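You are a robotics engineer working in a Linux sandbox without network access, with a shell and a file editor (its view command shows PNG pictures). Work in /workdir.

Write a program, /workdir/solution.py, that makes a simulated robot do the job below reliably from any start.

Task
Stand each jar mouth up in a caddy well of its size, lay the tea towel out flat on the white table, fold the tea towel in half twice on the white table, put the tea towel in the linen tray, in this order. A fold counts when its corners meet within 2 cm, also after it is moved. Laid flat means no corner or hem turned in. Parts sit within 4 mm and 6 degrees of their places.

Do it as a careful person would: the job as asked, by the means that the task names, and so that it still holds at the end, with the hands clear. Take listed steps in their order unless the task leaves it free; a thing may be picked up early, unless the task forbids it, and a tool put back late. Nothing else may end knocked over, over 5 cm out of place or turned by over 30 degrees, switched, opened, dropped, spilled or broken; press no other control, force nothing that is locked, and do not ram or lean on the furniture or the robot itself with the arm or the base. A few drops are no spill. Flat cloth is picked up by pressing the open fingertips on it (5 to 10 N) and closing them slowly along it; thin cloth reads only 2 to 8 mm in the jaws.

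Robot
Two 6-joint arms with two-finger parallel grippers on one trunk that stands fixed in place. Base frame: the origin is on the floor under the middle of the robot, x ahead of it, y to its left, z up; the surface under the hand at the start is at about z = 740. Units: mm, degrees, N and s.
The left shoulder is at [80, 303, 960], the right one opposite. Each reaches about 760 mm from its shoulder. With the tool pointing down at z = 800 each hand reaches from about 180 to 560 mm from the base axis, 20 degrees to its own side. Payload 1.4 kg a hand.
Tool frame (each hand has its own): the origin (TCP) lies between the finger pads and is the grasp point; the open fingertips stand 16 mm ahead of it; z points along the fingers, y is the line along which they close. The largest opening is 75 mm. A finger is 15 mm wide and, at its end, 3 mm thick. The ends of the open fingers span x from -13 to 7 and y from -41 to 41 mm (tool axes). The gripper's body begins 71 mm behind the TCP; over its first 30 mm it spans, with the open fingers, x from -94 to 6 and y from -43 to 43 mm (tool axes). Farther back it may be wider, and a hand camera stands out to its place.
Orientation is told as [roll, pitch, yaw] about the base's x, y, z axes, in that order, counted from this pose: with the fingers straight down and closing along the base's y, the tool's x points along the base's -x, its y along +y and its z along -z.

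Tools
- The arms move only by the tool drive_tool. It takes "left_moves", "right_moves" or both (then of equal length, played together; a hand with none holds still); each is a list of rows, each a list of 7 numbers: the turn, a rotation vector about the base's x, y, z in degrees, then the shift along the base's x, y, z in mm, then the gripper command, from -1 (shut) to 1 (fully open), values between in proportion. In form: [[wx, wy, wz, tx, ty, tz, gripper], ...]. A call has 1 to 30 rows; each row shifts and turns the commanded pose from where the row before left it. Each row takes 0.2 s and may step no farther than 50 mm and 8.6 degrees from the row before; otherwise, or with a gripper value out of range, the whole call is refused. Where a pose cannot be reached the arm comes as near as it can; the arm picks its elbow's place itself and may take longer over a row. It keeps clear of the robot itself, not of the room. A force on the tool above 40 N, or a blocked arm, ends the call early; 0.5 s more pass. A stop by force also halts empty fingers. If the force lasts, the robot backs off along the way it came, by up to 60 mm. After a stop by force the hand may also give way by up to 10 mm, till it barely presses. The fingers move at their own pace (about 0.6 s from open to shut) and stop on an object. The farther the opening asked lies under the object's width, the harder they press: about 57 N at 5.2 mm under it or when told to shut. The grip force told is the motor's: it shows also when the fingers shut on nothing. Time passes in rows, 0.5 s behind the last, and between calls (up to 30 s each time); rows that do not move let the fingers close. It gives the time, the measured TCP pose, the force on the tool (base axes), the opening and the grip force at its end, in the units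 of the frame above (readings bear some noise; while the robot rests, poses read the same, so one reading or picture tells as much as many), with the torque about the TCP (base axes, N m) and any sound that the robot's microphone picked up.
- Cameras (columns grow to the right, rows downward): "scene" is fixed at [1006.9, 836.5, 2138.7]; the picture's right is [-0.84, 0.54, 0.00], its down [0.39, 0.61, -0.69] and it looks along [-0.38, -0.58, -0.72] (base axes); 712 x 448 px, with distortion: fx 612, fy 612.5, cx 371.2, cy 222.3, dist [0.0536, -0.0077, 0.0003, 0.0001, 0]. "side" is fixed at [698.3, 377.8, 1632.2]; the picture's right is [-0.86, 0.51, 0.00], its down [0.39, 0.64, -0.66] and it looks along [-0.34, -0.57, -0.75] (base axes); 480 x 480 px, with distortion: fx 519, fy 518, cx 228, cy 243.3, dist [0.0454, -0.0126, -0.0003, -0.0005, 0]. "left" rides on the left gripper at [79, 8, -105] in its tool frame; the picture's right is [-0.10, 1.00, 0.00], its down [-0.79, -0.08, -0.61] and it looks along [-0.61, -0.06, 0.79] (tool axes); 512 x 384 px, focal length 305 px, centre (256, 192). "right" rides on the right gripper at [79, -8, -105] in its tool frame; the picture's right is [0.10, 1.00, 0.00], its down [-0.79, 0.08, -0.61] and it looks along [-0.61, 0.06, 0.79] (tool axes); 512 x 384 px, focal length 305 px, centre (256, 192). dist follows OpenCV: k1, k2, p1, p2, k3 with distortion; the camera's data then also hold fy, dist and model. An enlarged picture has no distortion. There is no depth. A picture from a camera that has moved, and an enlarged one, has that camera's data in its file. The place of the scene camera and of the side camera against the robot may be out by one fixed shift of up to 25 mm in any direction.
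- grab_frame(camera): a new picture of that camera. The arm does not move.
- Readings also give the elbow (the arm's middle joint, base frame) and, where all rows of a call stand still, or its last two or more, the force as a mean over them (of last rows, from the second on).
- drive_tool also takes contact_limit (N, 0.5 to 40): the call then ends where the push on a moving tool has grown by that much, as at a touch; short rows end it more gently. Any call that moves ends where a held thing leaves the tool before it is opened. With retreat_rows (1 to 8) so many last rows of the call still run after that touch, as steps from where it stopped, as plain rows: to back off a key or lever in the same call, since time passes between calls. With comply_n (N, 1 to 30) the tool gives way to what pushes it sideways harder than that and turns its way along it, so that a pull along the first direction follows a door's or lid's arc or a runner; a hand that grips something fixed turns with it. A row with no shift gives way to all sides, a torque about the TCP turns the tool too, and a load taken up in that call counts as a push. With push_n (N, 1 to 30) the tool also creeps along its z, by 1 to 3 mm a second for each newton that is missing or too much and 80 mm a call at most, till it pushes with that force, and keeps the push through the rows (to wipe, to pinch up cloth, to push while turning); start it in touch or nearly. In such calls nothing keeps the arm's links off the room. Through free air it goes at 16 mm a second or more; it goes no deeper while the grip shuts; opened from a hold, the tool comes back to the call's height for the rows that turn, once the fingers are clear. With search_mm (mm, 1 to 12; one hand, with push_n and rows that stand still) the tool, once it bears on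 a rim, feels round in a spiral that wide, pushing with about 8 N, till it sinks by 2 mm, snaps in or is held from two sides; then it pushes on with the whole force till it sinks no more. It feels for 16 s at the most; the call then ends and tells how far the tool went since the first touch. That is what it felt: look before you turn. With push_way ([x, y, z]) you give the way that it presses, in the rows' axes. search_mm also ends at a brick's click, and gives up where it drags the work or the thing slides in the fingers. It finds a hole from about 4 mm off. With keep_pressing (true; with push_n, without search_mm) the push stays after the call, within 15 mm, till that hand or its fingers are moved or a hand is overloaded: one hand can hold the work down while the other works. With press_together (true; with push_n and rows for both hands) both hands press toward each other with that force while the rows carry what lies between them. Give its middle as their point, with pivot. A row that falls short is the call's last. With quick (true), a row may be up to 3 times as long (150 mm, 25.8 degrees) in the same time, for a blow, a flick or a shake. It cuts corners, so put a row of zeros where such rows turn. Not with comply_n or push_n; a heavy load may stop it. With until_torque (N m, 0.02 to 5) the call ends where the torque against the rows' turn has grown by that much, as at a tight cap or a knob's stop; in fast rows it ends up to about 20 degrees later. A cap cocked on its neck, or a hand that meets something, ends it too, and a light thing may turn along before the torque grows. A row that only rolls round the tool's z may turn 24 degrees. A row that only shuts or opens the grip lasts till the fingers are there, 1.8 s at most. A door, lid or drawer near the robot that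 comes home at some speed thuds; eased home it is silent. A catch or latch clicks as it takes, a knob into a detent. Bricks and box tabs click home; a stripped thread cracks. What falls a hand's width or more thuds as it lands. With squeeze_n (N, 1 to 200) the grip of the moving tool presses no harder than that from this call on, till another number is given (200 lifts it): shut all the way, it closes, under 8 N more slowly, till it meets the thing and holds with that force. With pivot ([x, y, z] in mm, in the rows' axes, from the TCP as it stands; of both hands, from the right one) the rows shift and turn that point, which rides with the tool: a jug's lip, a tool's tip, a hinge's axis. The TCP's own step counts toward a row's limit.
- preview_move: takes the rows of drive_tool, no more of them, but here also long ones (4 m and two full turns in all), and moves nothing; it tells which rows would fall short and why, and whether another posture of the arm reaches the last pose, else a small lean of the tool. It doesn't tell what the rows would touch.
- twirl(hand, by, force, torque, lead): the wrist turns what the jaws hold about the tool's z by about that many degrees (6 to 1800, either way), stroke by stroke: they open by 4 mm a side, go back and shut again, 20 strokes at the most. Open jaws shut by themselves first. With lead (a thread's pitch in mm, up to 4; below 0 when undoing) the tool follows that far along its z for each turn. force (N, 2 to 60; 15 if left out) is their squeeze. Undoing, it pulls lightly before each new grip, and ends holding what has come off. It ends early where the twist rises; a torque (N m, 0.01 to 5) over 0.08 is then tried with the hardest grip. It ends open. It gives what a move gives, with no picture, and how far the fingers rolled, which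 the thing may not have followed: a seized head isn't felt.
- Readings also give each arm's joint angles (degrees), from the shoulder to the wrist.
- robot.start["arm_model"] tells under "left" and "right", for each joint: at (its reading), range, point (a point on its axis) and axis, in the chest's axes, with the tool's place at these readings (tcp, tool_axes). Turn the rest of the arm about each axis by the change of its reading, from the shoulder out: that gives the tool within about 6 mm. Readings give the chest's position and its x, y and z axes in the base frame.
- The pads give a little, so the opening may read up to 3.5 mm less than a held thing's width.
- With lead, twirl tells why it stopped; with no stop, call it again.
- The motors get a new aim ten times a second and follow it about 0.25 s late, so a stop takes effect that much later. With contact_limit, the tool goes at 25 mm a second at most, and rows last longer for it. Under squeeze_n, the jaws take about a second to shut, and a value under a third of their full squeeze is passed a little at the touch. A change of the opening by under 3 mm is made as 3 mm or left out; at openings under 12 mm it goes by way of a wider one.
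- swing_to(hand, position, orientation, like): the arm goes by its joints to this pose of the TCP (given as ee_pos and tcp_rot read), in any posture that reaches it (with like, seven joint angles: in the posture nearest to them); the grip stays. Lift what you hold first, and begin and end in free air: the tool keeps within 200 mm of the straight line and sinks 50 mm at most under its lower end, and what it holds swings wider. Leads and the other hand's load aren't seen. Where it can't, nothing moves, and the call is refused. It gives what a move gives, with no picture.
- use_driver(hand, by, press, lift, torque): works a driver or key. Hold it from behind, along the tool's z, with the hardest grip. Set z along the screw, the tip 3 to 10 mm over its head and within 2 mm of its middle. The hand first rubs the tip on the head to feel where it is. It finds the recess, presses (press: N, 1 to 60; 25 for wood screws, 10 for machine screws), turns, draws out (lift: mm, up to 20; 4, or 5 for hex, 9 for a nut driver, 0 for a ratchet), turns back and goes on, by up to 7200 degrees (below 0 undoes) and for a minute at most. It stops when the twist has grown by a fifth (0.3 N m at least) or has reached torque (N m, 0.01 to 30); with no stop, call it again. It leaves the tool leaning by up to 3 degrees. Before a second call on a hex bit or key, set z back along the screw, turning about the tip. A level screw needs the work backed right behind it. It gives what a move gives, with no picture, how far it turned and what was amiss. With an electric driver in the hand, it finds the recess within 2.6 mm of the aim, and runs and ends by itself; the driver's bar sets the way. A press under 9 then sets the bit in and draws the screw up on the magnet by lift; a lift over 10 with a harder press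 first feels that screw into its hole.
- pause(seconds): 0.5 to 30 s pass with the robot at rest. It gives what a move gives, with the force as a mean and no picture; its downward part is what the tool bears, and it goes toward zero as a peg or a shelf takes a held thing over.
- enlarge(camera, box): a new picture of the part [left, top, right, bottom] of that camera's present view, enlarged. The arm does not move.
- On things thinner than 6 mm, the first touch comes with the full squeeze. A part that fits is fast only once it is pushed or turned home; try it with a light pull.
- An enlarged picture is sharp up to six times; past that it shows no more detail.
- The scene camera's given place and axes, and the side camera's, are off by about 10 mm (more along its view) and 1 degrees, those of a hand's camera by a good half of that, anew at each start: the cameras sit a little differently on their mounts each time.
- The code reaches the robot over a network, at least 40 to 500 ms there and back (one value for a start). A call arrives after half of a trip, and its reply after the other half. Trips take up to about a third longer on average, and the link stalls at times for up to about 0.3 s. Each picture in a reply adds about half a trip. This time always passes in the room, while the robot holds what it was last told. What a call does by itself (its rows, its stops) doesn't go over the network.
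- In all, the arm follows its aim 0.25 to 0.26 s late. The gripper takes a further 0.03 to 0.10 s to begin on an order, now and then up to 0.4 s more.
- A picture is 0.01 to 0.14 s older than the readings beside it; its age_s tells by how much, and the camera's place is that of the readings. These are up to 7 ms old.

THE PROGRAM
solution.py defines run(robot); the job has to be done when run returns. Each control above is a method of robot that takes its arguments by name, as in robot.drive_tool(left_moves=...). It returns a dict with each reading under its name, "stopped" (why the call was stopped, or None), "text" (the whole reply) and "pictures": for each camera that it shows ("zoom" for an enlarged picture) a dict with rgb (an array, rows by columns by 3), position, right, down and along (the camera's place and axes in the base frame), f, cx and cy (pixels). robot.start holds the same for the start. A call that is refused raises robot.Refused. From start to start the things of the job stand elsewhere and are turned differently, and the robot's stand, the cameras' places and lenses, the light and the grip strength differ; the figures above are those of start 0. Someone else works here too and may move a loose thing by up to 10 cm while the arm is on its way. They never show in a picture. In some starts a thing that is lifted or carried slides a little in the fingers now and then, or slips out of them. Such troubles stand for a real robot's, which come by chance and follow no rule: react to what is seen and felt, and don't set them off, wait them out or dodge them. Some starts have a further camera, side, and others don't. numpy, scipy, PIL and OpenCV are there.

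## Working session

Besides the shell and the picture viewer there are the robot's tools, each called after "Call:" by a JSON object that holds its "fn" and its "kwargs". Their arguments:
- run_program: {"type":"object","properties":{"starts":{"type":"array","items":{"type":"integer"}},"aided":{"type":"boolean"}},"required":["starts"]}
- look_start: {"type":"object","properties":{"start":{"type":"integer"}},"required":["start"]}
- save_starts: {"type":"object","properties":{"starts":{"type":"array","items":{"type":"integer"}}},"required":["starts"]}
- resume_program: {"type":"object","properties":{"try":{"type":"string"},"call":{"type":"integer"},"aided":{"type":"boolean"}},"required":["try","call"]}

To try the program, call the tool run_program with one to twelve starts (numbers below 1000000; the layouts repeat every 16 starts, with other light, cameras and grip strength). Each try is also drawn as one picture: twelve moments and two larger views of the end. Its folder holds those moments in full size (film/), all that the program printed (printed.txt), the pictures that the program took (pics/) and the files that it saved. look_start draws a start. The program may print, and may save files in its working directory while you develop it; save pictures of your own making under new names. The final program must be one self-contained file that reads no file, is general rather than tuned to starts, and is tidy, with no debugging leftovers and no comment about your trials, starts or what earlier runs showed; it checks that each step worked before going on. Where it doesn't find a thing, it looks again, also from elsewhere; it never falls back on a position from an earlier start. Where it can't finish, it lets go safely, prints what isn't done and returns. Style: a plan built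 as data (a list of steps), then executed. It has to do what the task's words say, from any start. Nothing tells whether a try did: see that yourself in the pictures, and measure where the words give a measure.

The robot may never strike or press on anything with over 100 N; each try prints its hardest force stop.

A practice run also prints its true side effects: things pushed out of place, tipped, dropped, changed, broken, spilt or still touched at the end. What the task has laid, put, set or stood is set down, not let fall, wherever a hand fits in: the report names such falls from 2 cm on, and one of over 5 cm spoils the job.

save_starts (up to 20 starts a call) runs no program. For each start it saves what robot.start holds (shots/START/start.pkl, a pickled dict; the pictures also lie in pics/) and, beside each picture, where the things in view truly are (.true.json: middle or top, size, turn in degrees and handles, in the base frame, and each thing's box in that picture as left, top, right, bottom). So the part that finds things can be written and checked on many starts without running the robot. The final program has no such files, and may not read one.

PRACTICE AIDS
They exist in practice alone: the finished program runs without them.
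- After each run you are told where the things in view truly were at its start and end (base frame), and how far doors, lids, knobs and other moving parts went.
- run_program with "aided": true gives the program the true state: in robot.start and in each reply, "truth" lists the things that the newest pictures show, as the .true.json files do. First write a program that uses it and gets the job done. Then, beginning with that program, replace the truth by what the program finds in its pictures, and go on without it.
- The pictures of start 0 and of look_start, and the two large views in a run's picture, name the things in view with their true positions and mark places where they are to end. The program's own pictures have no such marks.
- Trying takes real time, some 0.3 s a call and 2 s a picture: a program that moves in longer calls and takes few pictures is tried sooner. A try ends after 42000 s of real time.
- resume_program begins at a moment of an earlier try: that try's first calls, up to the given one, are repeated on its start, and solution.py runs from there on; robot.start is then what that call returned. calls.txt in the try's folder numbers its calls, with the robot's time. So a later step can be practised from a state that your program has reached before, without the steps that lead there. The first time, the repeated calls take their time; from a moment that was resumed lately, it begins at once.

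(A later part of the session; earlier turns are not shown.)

```bash
cd /workdir; cat dev/t96.py; for r in 094 092; do python3 dev/t96.py $r 2>&1 | cut -c1-220 | head -70; done
```

```text
# fold 1: top corner minus bottom corner in towel axes (out = away from crease, in = toward the other end), with ledges
import re,glob,sys,numpy as np
def corners(l):
    m=re.findall(r'\[\[-?\d+, -?\d+, -?\d+\](?:, \[-?\d+, -?\d+, -?\d+\]){3}\]',l)
    return np.array(eval(m[0]),float) if m else None
for run in sys.argv[1:]:
  for d in sorted(glob.glob(f'/workdir/runs/{run}_*')):
    last=None; on=False
    for l in open(d+'/out.txt'):
        c=corners(l); t=l.split('] ',1)[-1]; n=l[1:].split()[0]
        if 'HAUL Haul MIDDLE' in l:
            P=np.array([[float(x) for x in re.findall(r'-?\d+',s)] for s in re.split(r' [lr] ',l.split('turn')[1])[1:]]); on=True
            line=P[1,:2]-P[0,:2]; line/=np.linalg.norm(line); m=P[:,:2].mean(0); w=np.array([line[1],-line[0]]); top=(last[:,:2]-m)@w<0
            pairs=[(a,b) if top[a] else (b,a) for a,b in ((0,1),(3,2))]; D=np.linalg.norm(last[:,None,:2]-last[:,:2],axis=2)
            print(d.split('_')[-1],n,'sides',[int(D[i,(i+1)%4]) for i in range(4)],'diag',int(D[0,2]),int(D[1,3]),'z',last[:,2].astype(int).tolist(),'top',[p[0] for p in pairs],'grip off',[int(((last[a,:2]+last[b,:2])/2-P[np.linalg.norm(P[:,:2]-(last[a,:2]+last[b,:2])/2,axis=1).argmin(),:2])@w) for a,b in pairs],t.split('MIDDLE')[1].strip()[:22])
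            lay=P[1,2:]-P[0,2:]; lay/=np.linalg.norm(lay); out=np.array([-lay[1],lay[0]]); first=True
        elif on and t.startswith('pinch') and c is not None: print('      pinch moved',[[int(v) for v in ((c-last)[k,:2]@w,(c-last)[k,:2]@line)] for p in pairs for k in p],t.split('[[')[1].split(']]')[0],re.findall(r"\('\w', ([\d.]+)",t)); c=None
        elif on and t.startswith('done'):
            e=(c[pairs[1][0],:2]+c[pairs[1][1],:2]-c[pairs[0][0],:2]-c[pairs[0][1],:2]); e/=np.linalg.norm(e); o=np.array([-e[1],e[0]]); o*=np.sign(o@out); out=o
            print('      ',' | '.join('out %3d in %3d z %2d/%2d'%((c[a]-c[b])[:2]@o,s*(c[a]-c[b])[:2]@e,c[a,2],c[b,2]) for (a,b),s in zip(pairs,(1,-1))),end='')
        elif on and t.startswith('see_towel'): print('  sides',re.search(r'array\((\[.*?\])',t)[1].replace('.','') if 'array' in t else t,end=' ')
        elif on and t.startswith('ledges'): print(' L',' '.join(t.split()[1:4]),'c'+'/'.join(re.findall(r'c(\d)\[',t)),end='')
        elif on and t.startswith('HAUL'):
            print(); on='Nudge' in t or 'Slide' in t
        elif on and t.startswith('STEP FAILED'): print(' FAILED'); on=False
        if c is not None and t.startswith('done'): last=c
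    print()


start82 248 sides [390, 308, 387, 303] diag 495 493 z [8, 1, 1, 15] top [0, 3] grip off [3, 9] c1.0 gap51 turn-1 r [ 
      pinch moved [[22, -7], [-14, 0], [20, -2], [-14, 2]] -3, 0, 9], [-2, -4, 8 ['2.9', '2.6']
       out -22 in   3 z  8/ 1 | out -35 in   0 z 15/ 1  sides [312, 209, 318, 210]  L 29@16 -0@12 n2 c2/3 L 25@12 3@12 n3 c1/0
       out -24 in   2 z  8/ 1 | out -22 in   0 z 15/ 1  sides [314, 211, 312, 203]  L 19@12 -0@12 n1 c2/3 L 29@16 2@12 n1 c1/0
       out -16 in   4 z 11/ 1 | out -25 in   0 z 15/ 1  sides [301, 206, 315, 208]  L 21@12 -0@12 n2 c2/3 L 20@12 3@12 n1 c1/0
       out -18 in   1 z 11/ 1 | out -19 in   8 z 18/ 1  sides [307, 205, 314, 191]  L 9@12 -0@12 n1 c2/3 L 19@16 0@12 n2 c1/0
       out -13 in   4 z 16/ 1 | out -21 in   8 z 18/ 1  sides [304, 199, 311, 198]  L 11@12 -0@12 n1 c2/3 L 12@12 -0@12 n1 c1/0
       out -11 in   8 z 18/ 1 | out -23 in   6 z 18/ 1  sides [307, 196, 305, 197]  L 10@12 -0@12 n1 c2/3 L 9@12 -0@12 n2 c1/0
       out -13 in   6 z 18/ 1 | out -14 in   9 z 18/ 1  sides [306, 195, 318, 190]  L 5@12 -0@12 n1 c2/3 L 47@16 -0@12 n1 c1/0 FAILED
start82 565 sides [381, 311, 380, 308] diag 495 486 z [1, 4, 6, 1] top [1, 2] grip off [8, 2] c1.0 gap56 turn3 r [ 4
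      pinch moved [[23, 0], [-9, 0], [24, 3], [-12, 3]] -1, 0, 9], [-2, 2, 5 ['2.9', '2.6']
       out -33 in   2 z  7/ 7 | out -26 in  -4 z 11/14  sides [297, 212, 320, 212]  L 24@24 3@12 n8 c2/3 L 23@12 2@12 n1 c0/1
       out -34 in   2 z  6/ 8 | out -12 in  -8 z  8/14  sides [296, 213, 320, 202]  L 14@20 3@12 n12 c2/3 L 25@12 2@12 n1 c1/0
       out -14 in   2 z  7/ 7 | out -16 in  -9 z  9/14  sides [302, 197, 322, 208]  L 18@28 -0@12 n12 c2/3 L 17@20 2@12 n1 c0/1
       out -23 in   0 z  6/ 7 | out   0 in -15 z  8/ 8  sides [309, 203, 321, 196]  L 11@28 -0@12 n17 c2/3 L 25@12 1@12 n1 c1/0
       out -17 in   2 z  5/ 7 | out -10 in -12 z  7/14  sides [304, 205, 309, 211]  L 24@28 0@12 n14 c2/3 L 52@12 1@12 n1 c1/0 FAILED
start82 919 sides [383, 306, 382, 299] diag 498 477 z [7, 8, 1, 7] top [1, 2] grip off [10, 10] c1.0 gap46 turn-5 r [4
      pinch moved [[18, 1], [-15, -1], [29, -5], [-23, -14]] -4, -1, 7], [-3, 4, 7 ['3.1', '2.9']
       out  28 in  16 z 13/ 5 | out -38 in -38 z  2/ 1  sides [178, 315, 178, 310]  L 23@40 -0@12 n30 c3/2 L 30@12 10@12 n1 c0/1 FAILED

start83 502 sides [376, 305, 383, 305] diag 479 495 z [10, 1, 6, 9] top [0, 3] grip off [2, 9] c1.4 gap49 turn4 r [ 5
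      pinch moved [[34, -17], [-23, 4], [22, -12], [-28, 9]] -2, -2, 6], [1, 0, 9 ['2.7', '2.7']
       out  -1 in   0 z 13/11 | out -12 in  -3 z 14/ 1  sides [312, 197, 310, 192]  L 10@16 -0@12 n3 c2/3 L 14@20 6@12 n14 c1/0
       out   4 in   4 z 17/13 | out -12 in  -3 z 14/ 1  sides [308, 196, 313, 198]  L 10@20 -0@12 n2 c2/3 L 43@24 4@12 n13 c1/0
       out   5 in   3 z 16/13 | out -12 in  -4 z 14/ 1  sides [305, 193, 314, 195]  L 11@24 1@12 n7 c2/3 L 8@24 10@20 n18 c1/0
       out   5 in   3 z 17/14 | out -13 in  -5 z 13/ 1  sides [184, 309, 201, 309] 
start83 887 sides [387, 309, 388, 309] diag 494 496 z [19, 1, 9, 9] top [1, 2] grip off [12, 9] c1.3 gap61 turn-2 r [ 
      pinch moved [[21, 0], [-17, 7], [19, 0], [-20, 0]] 1, 1, 6], [-7, 1, 5 ['2.7', '2.7']
       out -18 in  -9 z  1/ 1 | out   5 in  17 z 12/ 4  sides [200, 304, 182, 322]  L -0@12 15@16 n1 c3/2 L 16@24 -0@12 n10 c0/1
start84 847 sides [392, 293, 381, 310] diag 501 478 z [1, 1, 4, 10] top [0, 3] grip off [7, 12] c1.4 gap60 turn2 r [ 4
      pinch moved [[34, -10], [-24, -10], [13, -8], [-25, 4]] -1, 5, 7], [6, -5, 13 ['2.8', '8.4']
       out  -7 in -20 z 13/17 | out  -6 in  10 z 13/ 1  sides [315, 199, 308, 186]  L 4@12 10@12 n1 c2/3 L 9@20 1@12 n9 c0/1
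       out  -2 in -11 z 15/16 | out -10 in   7 z 13/ 1  sides [314, 192, 303, 186]  L 5@12 4@12 n1 c2/3 L 6@28 0@12 n2 c0/1 FAILED

start85 529 sides [372, 310, 385, 306] diag 491 485 z [1, 1, 7, 9] top [1, 2] grip off [9, 10] c2.4 gap24 turn-1 r [ 
      pinch moved [[25, -8], [-14, 2], [28, -8], [-22, -5]] -5, -2, 6], [1, -4, 7 ['2.8', '2.1']
       out   0 in  21 z  3/ 6 | out -13 in -16 z  7/ 1  sides [192, 306, 190, 315]  L 8@36 -0@12 n10 c3/2 L 35@12 15@12 n1 c1/0
       out  12 in  23 z  1/ 8 | out -13 in -16 z  7/ 1  sides [311, 191, 311, 189]  L 34@16 13@12 n11 c1/0 L 8@36 -0@12 n1 c3/2
       out  23 in  23 z  1/10 | out -12 in -17 z  7/ 1  sides [312, 193, 310, 188]  L -0@12 23@32 n20 c1/0 L 8@36 -0@12 n11 c3/2
       out  17 in  12 z  1/ 5 | out  -9 in -14 z  9/ 1  sides [307, 198, 307, 179]  L -0@12 12@32 n14 c1/0 L 5@32 -0@12 n3 c3/2
       out  14 in   5 z  1/ 4 | out  -3 in  -7 z  9/ 1  sides [306, 195, 308, 179]  L -0@12 50@28 n3 c1/0 L 1@12 1@12 n1 c3/2 FAILED
start85 753 sides [381, 308, 381, 304] diag 493 483 z [1, 8, 6, 6] top [1, 2] grip off [11, 10] c2.2 gap25 turn1 r [ 4
      pinch moved [[23, -8], [-20, 0], [49, -8], [-25, -5]] 0, -2, 7], [0, -1, 9 ['2.6', '3.3']
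       out  -3 in  12 z 13/ 1 | out -12 in  -8 z  9/ 2  sides [185, 309, 188, 309]  L 12@24 -0@12 n9 c3/2 L 6@12 10@20 n1 c0/1
       out  -3 in  12 z 13/ 1 | out  -6 in  -6 z  7/ 1  sides [188, 303, 188, 307]  L 4@16 -0@12 n5 c3/2 L 6@12 6@12 n1 c0/1
       out   4 in  11 z 13/ 1 | out   9 in  -4 z  7/ 1  sides [307, 186, 299, 173] 
start85 950 sides [388, 309, 387, 300] diag 497 488 z [5, 1, 12, 3] top [1, 2] grip off [15, 12] c2.5 gap23 turn-1 r [ 
      pinch moved [[23, 0], [-28, 8], [23, -1], [-30, -6]] -2, 0, 4], [-2, -1, 12 ['2.8', '3.1']
       out -20 in  -2 z  3/ 1 | out  -7 in   6 z 13/ 1  sides [188, 309, 184, 313]  L 8@16 -0@12 n1 c3/2 L 20@12 0@12 n2 c0/1
start86 234 sides [388, 311, 394, 303] diag 499 495 z [10, 4, 1, 1] top [0, 3] grip off [5, 5] c1.1 gap47 turn2 r [ 4
      pinch moved [[33, -13], [-19, 0], [16, -4], [-22, 1]] 3, 0, 7], [4, -1, 9 ['2.8', '2.8']
       out  -7 in -11 z  7/ 1 | out   9 in  10 z  2/ 2  sides [325, 191, 303, 206]  L 1@12 12@16 n9 c2/3 L 7@28 1@12 n1 c1/0
       out  12 in   3 z  6/ 1 | out   8 in  -3 z  3/ 1  sides [189, 306, 201, 303]  L -0@12 3@20 n2 c1/0 L -0@12 2@12 n1 c2/3
       out -14 in   5 z  6/ 1 | out  -8 in  -2 z  3/ 1  sides [315, 190, 308, 178] 

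start87 356 sides [389, 311, 382, 314] diag 492 501 z [1, 1, 9, 1] top [0, 3] grip off [7, 7] c1.0 gap52 turn3 r [46
      pinch moved [[25, -4], [-15, 14], [15, -1], [-32, 17]] 1, 4, 10], [-3, 1, 11 ['2.7', '2.7']
       out -22 in -12 z  5/11 | out -14 in   7 z  3/ 1  sides [317, 214, 313, 194]  L 13@12 5@12 n2 c2/3 L 30@24 2@12 n7 c0/1
       out -19 in  -5 z 11/ 7 | out -15 in   5 z  3/ 1  sides [311, 210, 318, 197]  L 14@12 6@12 n1 c2/3 L 22@20 1@12 n3 c1/0
       out -18 in  -5 z 14/10 | out -16 in   5 z  3/ 1  sides [204, 311, 199, 308]  L 20@24 2@12 n4 c1/0 L 14@12 4@12 n1 c2/3
       out -19 in  -6 z 10/10 | out -15 in   4 z  3/ 1  sides [203, 311, 194, 317]  L 22@28 3@12 n1 c1/0 L 14@12 6@12 n1 c2/3 FAILED

start88 439 sides [389, 305, 385, 308] diag 495 491 z [1, 9, 12, 1] top [1, 2] grip off [13, 14] c1.1 gap107 turn-0 r [
      pinch moved [[15, 0], [-17, 5], [20, 2], [-35, 8]] 5, -1, 7], [-6, -5, 9 ['2.6', '2.4']
       out   8 in   7 z 11/ 7 | out   3 in  -3 z 13/ 3  sides [197, 318, 183, 310]  L -0@12 2@16 n6 c0/1 L -0@12 -0@12 n3 c3/2
       out   8 in  12 z 11/ 7 | out  -1 in  -2 z 14/ 4  sides [194, 316, 180, 304] 
start88 841 sides [391, 308, 371, 314] diag 499 484 z [1, 3, 9, 1] top [0, 3] grip off [6, 12] c1.0 gap103 turn0 r [ 
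      pinch moved [[21, 5], [-16, 3], [13, 5], [-12, -4]] -1, 2, 6], [-3, 4, 3 ['2.9', '3.1']




start69 489 sides [380, 311, 387, 304] diag 495 488 z [6, 1, 1, 1] top [1, 2] grip off [3, -4] c2.6 gap22 turn1 r [ 4
      pinch moved [[20, -1], [-14, 3], [21, -3], [-15, -6]] -2, 0, 8], [-2, 2, 7 ['2.4', '2.7']
       out  -1 in   1 z  3/ 1 | out   6 in  -2 z 12/10  sides [189, 317, 192, 309]  L 4@12 1@12 at c3/2 L 1@16 -0@12 at c0/1
       out   0 in   2 z  3/ 1 | out  -3 in  -3 z 16/11  sides [191, 298, 179, 316] 
start69 820 sides [379, 297, 385, 299] diag 494 475 z [1, 21, 1, 14] top [1, 2] grip off [6, 1] c1.5 gap49 turn-3 r [ 
      pinch moved [[13, 0], [-39, -14], [19, 4], [-20, -11]] -2, -4, 10], [-3, 1, 4 ['2.6', '2.6']
       out  17 in  22 z 19/ 1 | out  20 in -21 z  1/ 1  sides [198, 320, 188, 301]  L 3@28 12@28 at c0/1 L -0@12 -0@12 at c2/3
       out  18 in  21 z 18/ 1 | out  20 in -21 z  1/ 1  sides [192, 315, 190, 304]  L -0@12 8@28 at c0/1 L -0@12 -0@12 at c2/3
       out -19 in  24 z 18/ 1 | out -20 in -18 z  1/ 1  sides [317, 187, 301, 194] 

start70 319 sides [393, 312, 391, 305] diag 496 501 z [8, 1, 8, 4] top [1, 2] grip off [0, 3] c1.0 gap59 turn2 r [ 4
      pinch moved [[27, -3], [-15, -5], [20, -2], [-18, 1]] -1, 0, 7], [-3, 0, 7 ['2.7', '2.7']
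       out   0 in  -6 z  3/ 1 | out  34 in -18 z 23/ 1  sides [189, 306, 197, 311]  L -0@12 -0@12 at c0/1 L -0@12 2@12 at c3/2
       out  -1 in  -5 z  2/ 1 | out  40 in -13 z 20/ 1  sides [290, 173, 317, 184] 




start75 365 sides [392, 303, 383, 312] diag 510 479 z [3, 6, 5, 1] top [1, 2] grip off [5, -3] c3.0 gap88 turn3 r [47
      pinch moved [[20, 6], [-19, 2], [23, -1], [-7, 1]] 6, 2, 7], [0, 0, 5 ['2.1', '2.8']
       out   5 in   8 z  4/ 1 | out  20 in  -4 z  4/ 5  sides [204, 317, 193, 314]  L -0@12 1@12 at c2/3 L -0@12 -0@12 at c0/1
       out  -4 in   7 z  6/ 1 | out -17 in  -4 z  5/ 6  sides [182, 312, 174, 295] 
       out  11 in  -1 z  1/ 1 | out  16 in  -5 z  5/ 6  sides [213, 191, 269, 183]  FAILED
```

```bash
cd /workdir; cp -r src dev/old/src_0420_lowarch; grep -v "SAVED\|single_layer\|sight" runs/094_start80/out.txt | cut -c1-190 | head -70; echo; cut -c1-200 runs/094_start89/out.txt | tail -40
```

```text
[0 0s r0 c1] STEP find the things on the table
[48 90s r98 c11] STEP DONE find the things on the table
[48 90s r98 c11] STEP stand the jars in the caddy
[48 90s r100 c11] next_transfer ('small', array([ 545.02, -204.19,  740.  ]), 0, 'right', array([20.  , 11.17, 42.81]), np.float64(17.0))
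[66 121s r131 c12] measure_caddy (array([-3.6,  0.5, -1.9]), 0.7)
[73 134s r152 c12] enter (np.True_, array([ -3.,  -0., -24.]), (array([ -2.,  -1., -24.]), 1, [532.0, -21.0], -138.0))
[74 137s r156 c12] seat (True, array([ -3.,   0., -26.]), (array([ -0.,   0., -24.]), 0, [532.0, -21.0], -138.0))
[78 142s r161 c12] run (array([ -1.,   0., -24.]), 0, [532.0, -21.0], -138.0)
[78 142s r162 c12] next_transfer ('small', array([409.27, -53.19, 740.  ]), 1, 'left', array([ 20.  , -45.32, -33.31]), np.float64(17.0))
[95 167s r190 c13] measure_caddy (array([ 1. , -0.4, -3.3]), 0.69)
[106 185s r221 c13] enter (np.True_, array([  1.,   2., -24.]), (array([ -1.,   1., -21.]), 1, [532.0, -21.0], -138.0))
[107 188s r225 c13] seat (True, array([ -1.,   1., -29.]), (array([ -2.,   0., -24.]), 0, [532.0, -21.0], -138.0))
[111 193s r231 c13] run (array([ -1.,   1., -24.]), 0, [532.0, -21.0], -138.0)
[111 193s r231 c13] next_transfer ('large', array([ 558.02, -355.44,  740.  ]), 3, 'right', array([30.  , -6.35, 21.3 ]), np.float64(16.3))
[128 218s r257 c13] measure_caddy (array([-1.7,  2. , -2. ]), 0.68)
[139 236s r282 c13] enter (np.True_, array([ -2.,  -2., -23.]), (array([  0.,   1., -23.]), 2, [530.0, -22.0], -138.0))
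[140 238s r285 c13] seat (True, array([ -1.,  -1., -25.]), (array([  0.,   1., -23.]), 2, [530.0, -22.0], -138.0))
[144 243s r291 c14] run (array([ -1.,   0., -24.]), 0, [531.0, -22.0], -138.0)
[144 243s r291 c14] next_transfer ('large', array([ 324.27, -163.19,  740.  ]), 2, 'left', array([ 30.  , -60.29, -34.87]), np.float64(16.3))
[158 265s r313 c14] measure_caddy (array([ 0.3, -4.2, -3.3]), 0.69)
[170 284s r342 c14] enter (np.True_, array([ -3.,   1., -25.]), (array([ -1.,   0., -24.]), 1, [530.0, -22.0], -138.0))
[171 287s r346 c14] seat (True, array([ -2.,   0., -27.]), (array([  2.,  -1., -24.]), 0, [530.0, -22.0], -138.0))
[175 292s r352 c14] run (array([  1.,  -1., -24.]), 0, [530.0, -22.0], -138.0)
[175 292s r352 c14] STEP DONE stand the jars in the caddy
[175 292s r352 c14] STEP lay the tea towel out flat
[180 303s r362 c15] see_towel ('t180', 'area 0.19 seen 1.00 rag 35', 'sides', array([103., 249., 124., 253.]), 'true', [155, 179, 107, 99, 87, 259], array([ 1., 23., 62.,  1.]), 'err', array
[180 303s r397 c42] HAUL Haul TOP_LAYER c2.0 gap999 turn74 r [ 245 -422]>[ 357 -502]
[191 357s r481 c43] pinch ([[1, 2, 13]], [('r', 3.1, 57)], [[344, -355, 4], [222, -444, 6], [276, -401, 37], [452, -334, 1]], [151, 192, 110, 76, 88, 255])
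[193 370s r541 c43] carry ([[-1, 4, 0]], [('r', 2.7, 57)], [[260, -345, 1], [372, -533, 37], [349, -329, 5], [352, -199, 1]], [222, 130, 173, 208, 91, 337])
[195 374s r553 c43] done [[259, -344, 1], [355, -565, 1], [349, -328, 6], [352, -199, 1]] [241, 129, 172, 237, 92, 366]  
[201 384s r564 c44] see_towel ('t201', 'area 0.33 seen 1.00 rag 38', 'sides', array([329., 171., 297., 154.]), 'true', [241, 129, 172, 237, 92, 366], array([1., 1., 6., 1.]), 'err', array([ 
[201 384s r571 c51] HAUL Spreading TOP_LAYER c15.0 gap95 turn44 l [ 335 -227]>[ 213 -311] r [ 368 -528]>[ 466 -523]
[214 422s r679 c52] resync 
[215 423s r683 c52] resync 
[215 423s r683 c52] send TROUBLE something slipped from the fingers
[223 436s r761 c52] pinch ([[-1, -4, 18], [4, -3, 11]], [('l', 2.0, 57), ('r', 2.7, 26)], [[242, -322, 1], [358, -543, 1], [349, -329, 10], [365, -212, 1]], [250, 118, 165, 214, 108, 331])
[226 446s r822 c53] stretch ('span 328', 'top 310', 'planned 330', [('l', 2.0, 57), ('r', 2.7, 27)])
[227 453s r861 c53] carry ([[2, 1, -3], [-3, 3, -3]], [('l', 2.0, 58), ('r', 2.7, 27)], [[279, -259, 1], [464, -539, 14], [426, -286, 3], [204, -238, 1]], [336, 227, 78, 256, 149, 398])
[229 459s r882 c53] done [[279, -259, 1], [458, -568, 4], [426, -285, 3], [201, -237, 1]] [357, 230, 81, 285, 149, 419]  
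[234 469s r891 c54] see_towel ('t234', 'area 0.57 seen 1.00 rag 148', 'sides', array([336., 303., 336., 303.]), 'true', [357, 230, 81, 285, 149, 419], array([1., 4., 3., 1.]), 'err', array([
[234 469s r903 c66] HAUL Spreading TOP_LAYER c10.4 gap93 turn0 l [ 217 -256]>[212 -93] r [ 449 -533]>[ 490 -424]
[245 513s r983 c67] pinch ([[1, 0, 11], [4, -2, 11]], [('l', 2.3, 21), ('r', 2.7, 28)], [[280, -264, 1], [456, -558, 2], [423, -282, 2], [209, -250, 1]], [343, 216, 72, 278, 144, 395])
[249 525s r1042 c67] stretch ('span 409', 'top 310', 'planned 433', [('l', 2.3, 20), ('r', 2.7, 29)])
[251 533s r1085 c67] carry ([[1, -2, -1], [-5, 2, -2]], [('l', 2.3, 20), ('r', 2.7, 28)], [[510, -122, 5], [485, -435, 16], [540, -149, 1], [230, -74, 10]], [314, 319, 284, 292, 41, 442])
[253 538s r1100 c67] done [[510, -123, 6], [478, -453, 7], [541, -148, 1], [230, -76, 12]] [332, 319, 284, 311, 40, 451]  
[258 546s r1109 c69] see_towel ('t258', 'area 0.49 seen 1.00 rag 45', 'sides', array([457., 211., 176., 244.]), 'true', [332, 319, 284, 311, 40, 451], array([ 6.,  7.,  1., 12.]), 'err', arr
[258 546s r1121 c81] HAUL Spreading CORNER c12.3 gap40 turn-61 r [ 473 -133]>[ 695 -288] l [253 -98]>[576  38]
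[268 583s r1192 c81] pinch ([[-20, 2, 7], [18, -22, 19]], [('r', 2.3, 57), ('l', 3.1, 57)], [[484, -131, 10], [500, -433, 7], [510, -139, 14], [256, -101, 17]], [302, 257, 230, 294, 27, 412]
[271 592s r1243 c82] stretch ('span 239', 'top 397', 'planned 348', [('r', 2.3, 57), ('l', 3.1, 57)])
[274 602s r1321 c82] carry ([[-2, 2, 1], [-10, -43, 53]], [('r', 2.3, 57), ('l', 3.1, 57)], [[680, -233, 37], [460, -367, 4], [664, -253, 1], [596, -53, 115]], [260, 240, 214, 234, 44, 359])
[276 609s r1349 c82] done [[697, -225, 10], [460, -368, 4], [675, -254, 1], [498, -140, 34]] [277, 213, 218, 243, 37, 233]  
[281 619s r1360 c83] see_towel ('t281', 'area 0.28 seen 0.99 rag 93', 'sides', array([212., 282., 212., 282.]), 'true', [277, 213, 218, 243, 37, 233], array([10.,  4.,  1., 34.]), 'err', arr
[281 619s r1369 c91] HAUL Spreading TOP_LAYER c9.5 gap41 turn48 l [ 520 -125]>[212 -93] r [ 489 -339]>[ 490 -424]
[293 659s r1521 c92] pinch ([[4, -4, 21], [6, 0, 7]], [('l', 2.7, 23), ('r', 2.3, 24)], [[692, -228, 14], [484, -353, 1], [675, -254, 1], [500, -125, 43]], [243, 221, 220, 215, 34, 232])
[297 671s r1600 c93] stretch ('span 300', 'top 308', 'planned 433', [('l', 2.3, 23), ('r', 2.3, 24)])
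[299 678s r1648 c93] carry ([[0, -1, -1], [-5, 2, -1]], [('l', 2.3, 23), ('r', 2.3, 24)], [[437, -56, 10], [447, -383, 5], [477, -130, 1], [266, -141, 53]], [327, 218, 195, 255, 85, 306])
[301 682s r1665 c93] done [[436, -55, 9], [411, -409, 1], [474, -123, 1], [261, -201, 26]] [355, 228, 228, 293, 79, 258]  
[306 689s r1673 c94] see_towel ('t306', 'area 0.40 seen 1.00 rag 115', 'sides', array([336., 226., 336., 226.]), 'true', [355, 228, 228, 293, 79, 258], array([ 9.,  1.,  1., 26.]), 'err', ar
[306 689s r1682 c100] HAUL Spreading CORNER c34.3 gap31 turn44 r [ 454 -354]>[ 717 -346] l [ 469 -167]>[493 -80]
[317 728s r1770 c101] pinch ([[-2, 15, 10], [8, -28, 9]], [('r', 2.0, 56), ('l', 2.7, 8)], [[446, -69, 9], [432, -387, 8], [482, -165, 4], [263, -204, 26]], [318, 224, 227, 228, 103, 250])
[319 736s r1816 c101] stretch ('span 236', 'top 393', 'planned 348', [('r', 2.0, 57), ('l', 2.7, 9)])
[321 746s r1863 c101] carry ([[-1, -2, 0], [5, 0, 3]], [('r', 2.0, 57), ('l', 2.7, 8)], [[398, -551, 1], [673, -309, 22], [548, -149, 32], [308, -283, 9]], [367, 276, 283, 203, 430, 366])
[323 750s r1875 c101] done [[398, -551, 1], [720, -337, 2], [552, -124, 1], [308, -283, 9]] [387, 291, 283, 271, 454, 416]  
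[328 760s r1885 c103] see_towel ('t328', 'area 0.95 seen 1.00 rag 38', 'sides', array([318., 420., 314., 339.]), 'true', [387, 291, 283, 271, 454, 416], array([1., 2., 1., 9.]), 'err', array
[328 760s r1896 c113] HAUL Spreading CORNER c14.5 gap62 turn78 l [ 468 -156]>[ 217 -138] r [ 304 -256]>[ 336 -465]
[338 798s r1970 c114] pinch ([[-7, -16, 15], [12, 13, 11]], [('l', 2.0, 9), ('r', 2.7, 57)], [[390, -545, 1], [720, -337, 3], [534, -149, 1], [316, -270, 3]], [390, 249, 285, 264, 421, 410])
[343 813s r2043 c115] stretch ('span 238', 'top 396', 'planned 348', [('l', 2.0, 9), ('r', 2.7, 57)])
[346 824s r2102 c115] carry ([[0, 0, 1], [-6, 3, -1]], [('l', 2.0, 9), ('r', 2.7, 57)], [[576, -318, 1], [510, -49, 1], [281, -182, 1], [322, -394, 17]], [277, 217, 266, 264, 325, 393])
[348 829s r2116 c115] done [[577, -318, 1], [510, -49, 1], [282, -176, 1], [328, -394, 3]] [277, 223, 260, 260, 327, 390]  
[353 837s r2125 c116] see_towel ('t353', 'area 0.70 seen 1.00 rag 57', 'sides', array([328., 300., 247., 311.]), 'true', [277, 223, 260, 260, 327, 390], array([1., 1., 1., 3.]), 'err', array

[118 225s r258 c14] run (array([  0.,   0., -24.]), 0, [340.0, 383.0], -99.0)
[118 225s r258 c14] next_transfer ('small', array([348.66, 141.36, 740.  ]), 0, 'left', array([-20.  , -12.79, -10.88]), np.float64(9.1))
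[129 241s r273 c14] resync 
[130 242s r273 c14] resync 
[130 242s r273 c14] send TROUBLE something slipped from the fingers
[130 242s r273 c14] run TROUBLE something slipped from the fingers
[150 281s r311 c20] fit_fallen_jar (array([349., 193., 761.]), array([-3., 90.,  0.]), np.float64(0.41), [(array([349., 194., 761.]), 90)])
[160 297s r329 c24] fit_fallen_jar (array([349., 194., 761.]), array([-4., 90.,  0.]), np.float64(0.38), [(array([349., 194., 761.]), 90)])
[160 297s r329 c24] look_for_jars [('small', array([298., 387., 750.]), 1, array([0., 0., 0.])), ('large', array([444., 361., 750.]), 3, array([0., 0., 0.])), ('large', array([497., 209., 740.]), None
[160 297s r330 c24] next_transfer ('large', array([496.66, 209.36, 740.  ]), 2, 'left', array([ 20.  , -11.73,  -2.36]), np.float64(16.8))
[164 314s r341 c25] measure_jar (array([ 0.3,  1.4, -0.1]), 0.02)
[164 314s r341 c25] run TROUBLE a large jar is not where it should be
[183 357s r385 c30] fit_fallen_jar (array([349., 194., 761.]), array([-4., 90.,  0.]), np.float64(0.43), [(array([349., 194., 761.]), 90)])
[193 372s r403 c34] fit_fallen_jar (array([349., 194., 761.]), array([-6., 89.,  0.]), np.float64(0.41), [(array([349., 194., 761.]), 90)])
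[193 372s r403 c34] look_for_jars [('small', array([298., 387., 750.]), 1, array([0., 0., 0.])), ('large', array([444., 361., 750.]), 3, array([0., 0., 0.])), ('large', array([422., 261., 740.]), None
[193 372s r404 c35] next_transfer ('large', array([422.41, 261.36, 740.  ]), 2, 'left', array([20.  , -6.09, -2.36]), np.float64(15.9))
[208 402s r430 c36] measure_caddy (array([ 0.2,  1.5, -1.2]), 0.66)
[217 419s r457 c36] enter (np.True_, array([ -2.,   3., -19.]), (array([ -1.,   0., -20.]), 1, [340.0, 386.0], -101.0))
[218 422s r461 c36] seat (True, array([ -2.,   4., -23.]), (array([ -1.,   0., -24.]), 0, [340.0, 386.0], -101.0))
[222 428s r468 c36] run (array([ -1.,   0., -24.]), 0, [340.0, 386.0], -101.0)
[222 428s r469 c36] next_transfer TROUBLE no grip on a small jar keeps clear
[243 466s r506 c42] fit_fallen_jar (array([349., 193., 761.]), array([-5., 90.,  0.]), np.float64(0.42), [(array([349., 194., 761.]), 90)])
[253 483s r524 c46] fit_fallen_jar (array([349., 194., 761.]), array([-1., 90.,  0.]), np.float64(0.39), [(array([349., 194., 761.]), 90)])
[253 483s r524 c46] look_for_jars [('small', array([298., 388., 750.]), 1, array([0., 0., 0.])), ('large', array([445., 363., 750.]), 3, array([0., 0., 0.])), ('large', array([368., 376., 750.]), 2, a
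[253 483s r525 c47] next_transfer TROUBLE no grip on a small jar keeps clear
[271 526s r563 c52] fit_fallen_jar (array([349., 192., 761.]), array([-3., 90.,  0.]), np.float64(0.4), [(array([349., 194., 761.]), 90)])
[281 544s r582 c56] fit_fallen_jar (array([349., 194., 761.]), array([-4., 90.,  0.]), np.float64(0.39), [(array([349., 194., 761.]), 90)])
[281 544s r582 c56] look_for_jars [('small', array([298., 388., 750.]), 1, array([0., 0., 0.])), ('large', array([445., 363., 750.]), 3, array([0., 0., 0.])), ('large', array([368., 376., 750.]), 2, a
[281 544s r583 c57] next_transfer TROUBLE no grip on a small jar keeps clear
[299 580s r617 c62] fit_fallen_jar (array([349., 193., 761.]), array([-4., 90.,  0.]), np.float64(0.41), [(array([349., 194., 761.]), 90)])
[309 597s r636 c66] fit_fallen_jar (array([348., 194., 761.]), array([-5., 90.,  0.]), np.float64(0.39), [(array([349., 194., 761.]), 90)])
[309 597s r636 c66] look_for_jars [('small', array([298., 388., 750.]), 1, array([0., 0., 0.])), ('large', array([445., 363., 750.]), 3, array([0., 0., 0.])), ('large', array([368., 376., 750.]), 2, a
[309 597s r636 c66] next_transfer TROUBLE no grip on a small jar keeps clear
[327 632s r671 c72] fit_fallen_jar (array([349., 193., 761.]), array([-4., 90.,  0.]), np.float64(0.41), [(array([349., 194., 761.]), 90)])
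[337 650s r690 c76] fit_fallen_jar (array([349., 193., 761.]), array([-5., 90.,  0.]), np.float64(0.41), [(array([349., 194., 761.]), 90)])
[337 650s r690 c76] look_for_jars [('small', array([298., 388., 750.]), 1, array([0., 0., 0.])), ('large', array([445., 363., 750.]), 3, array([0., 0., 0.])), ('large', array([368., 376., 750.]), 2, a
[337 650s r691 c76] next_transfer TROUBLE no grip on a small jar keeps clear
[337 650s r691 c76] STEP FAILED not all jars are in their wells: no grip on a small jar keeps clear
Not done: stand the jars in the caddy; lay the tea towel out flat; fold the tea towel in half; fold the tea towel in half again; put the tea towel in the linen tray; lay the tea towel out flat; fold t
[339 666s r701 c77] END maxrss 255
```

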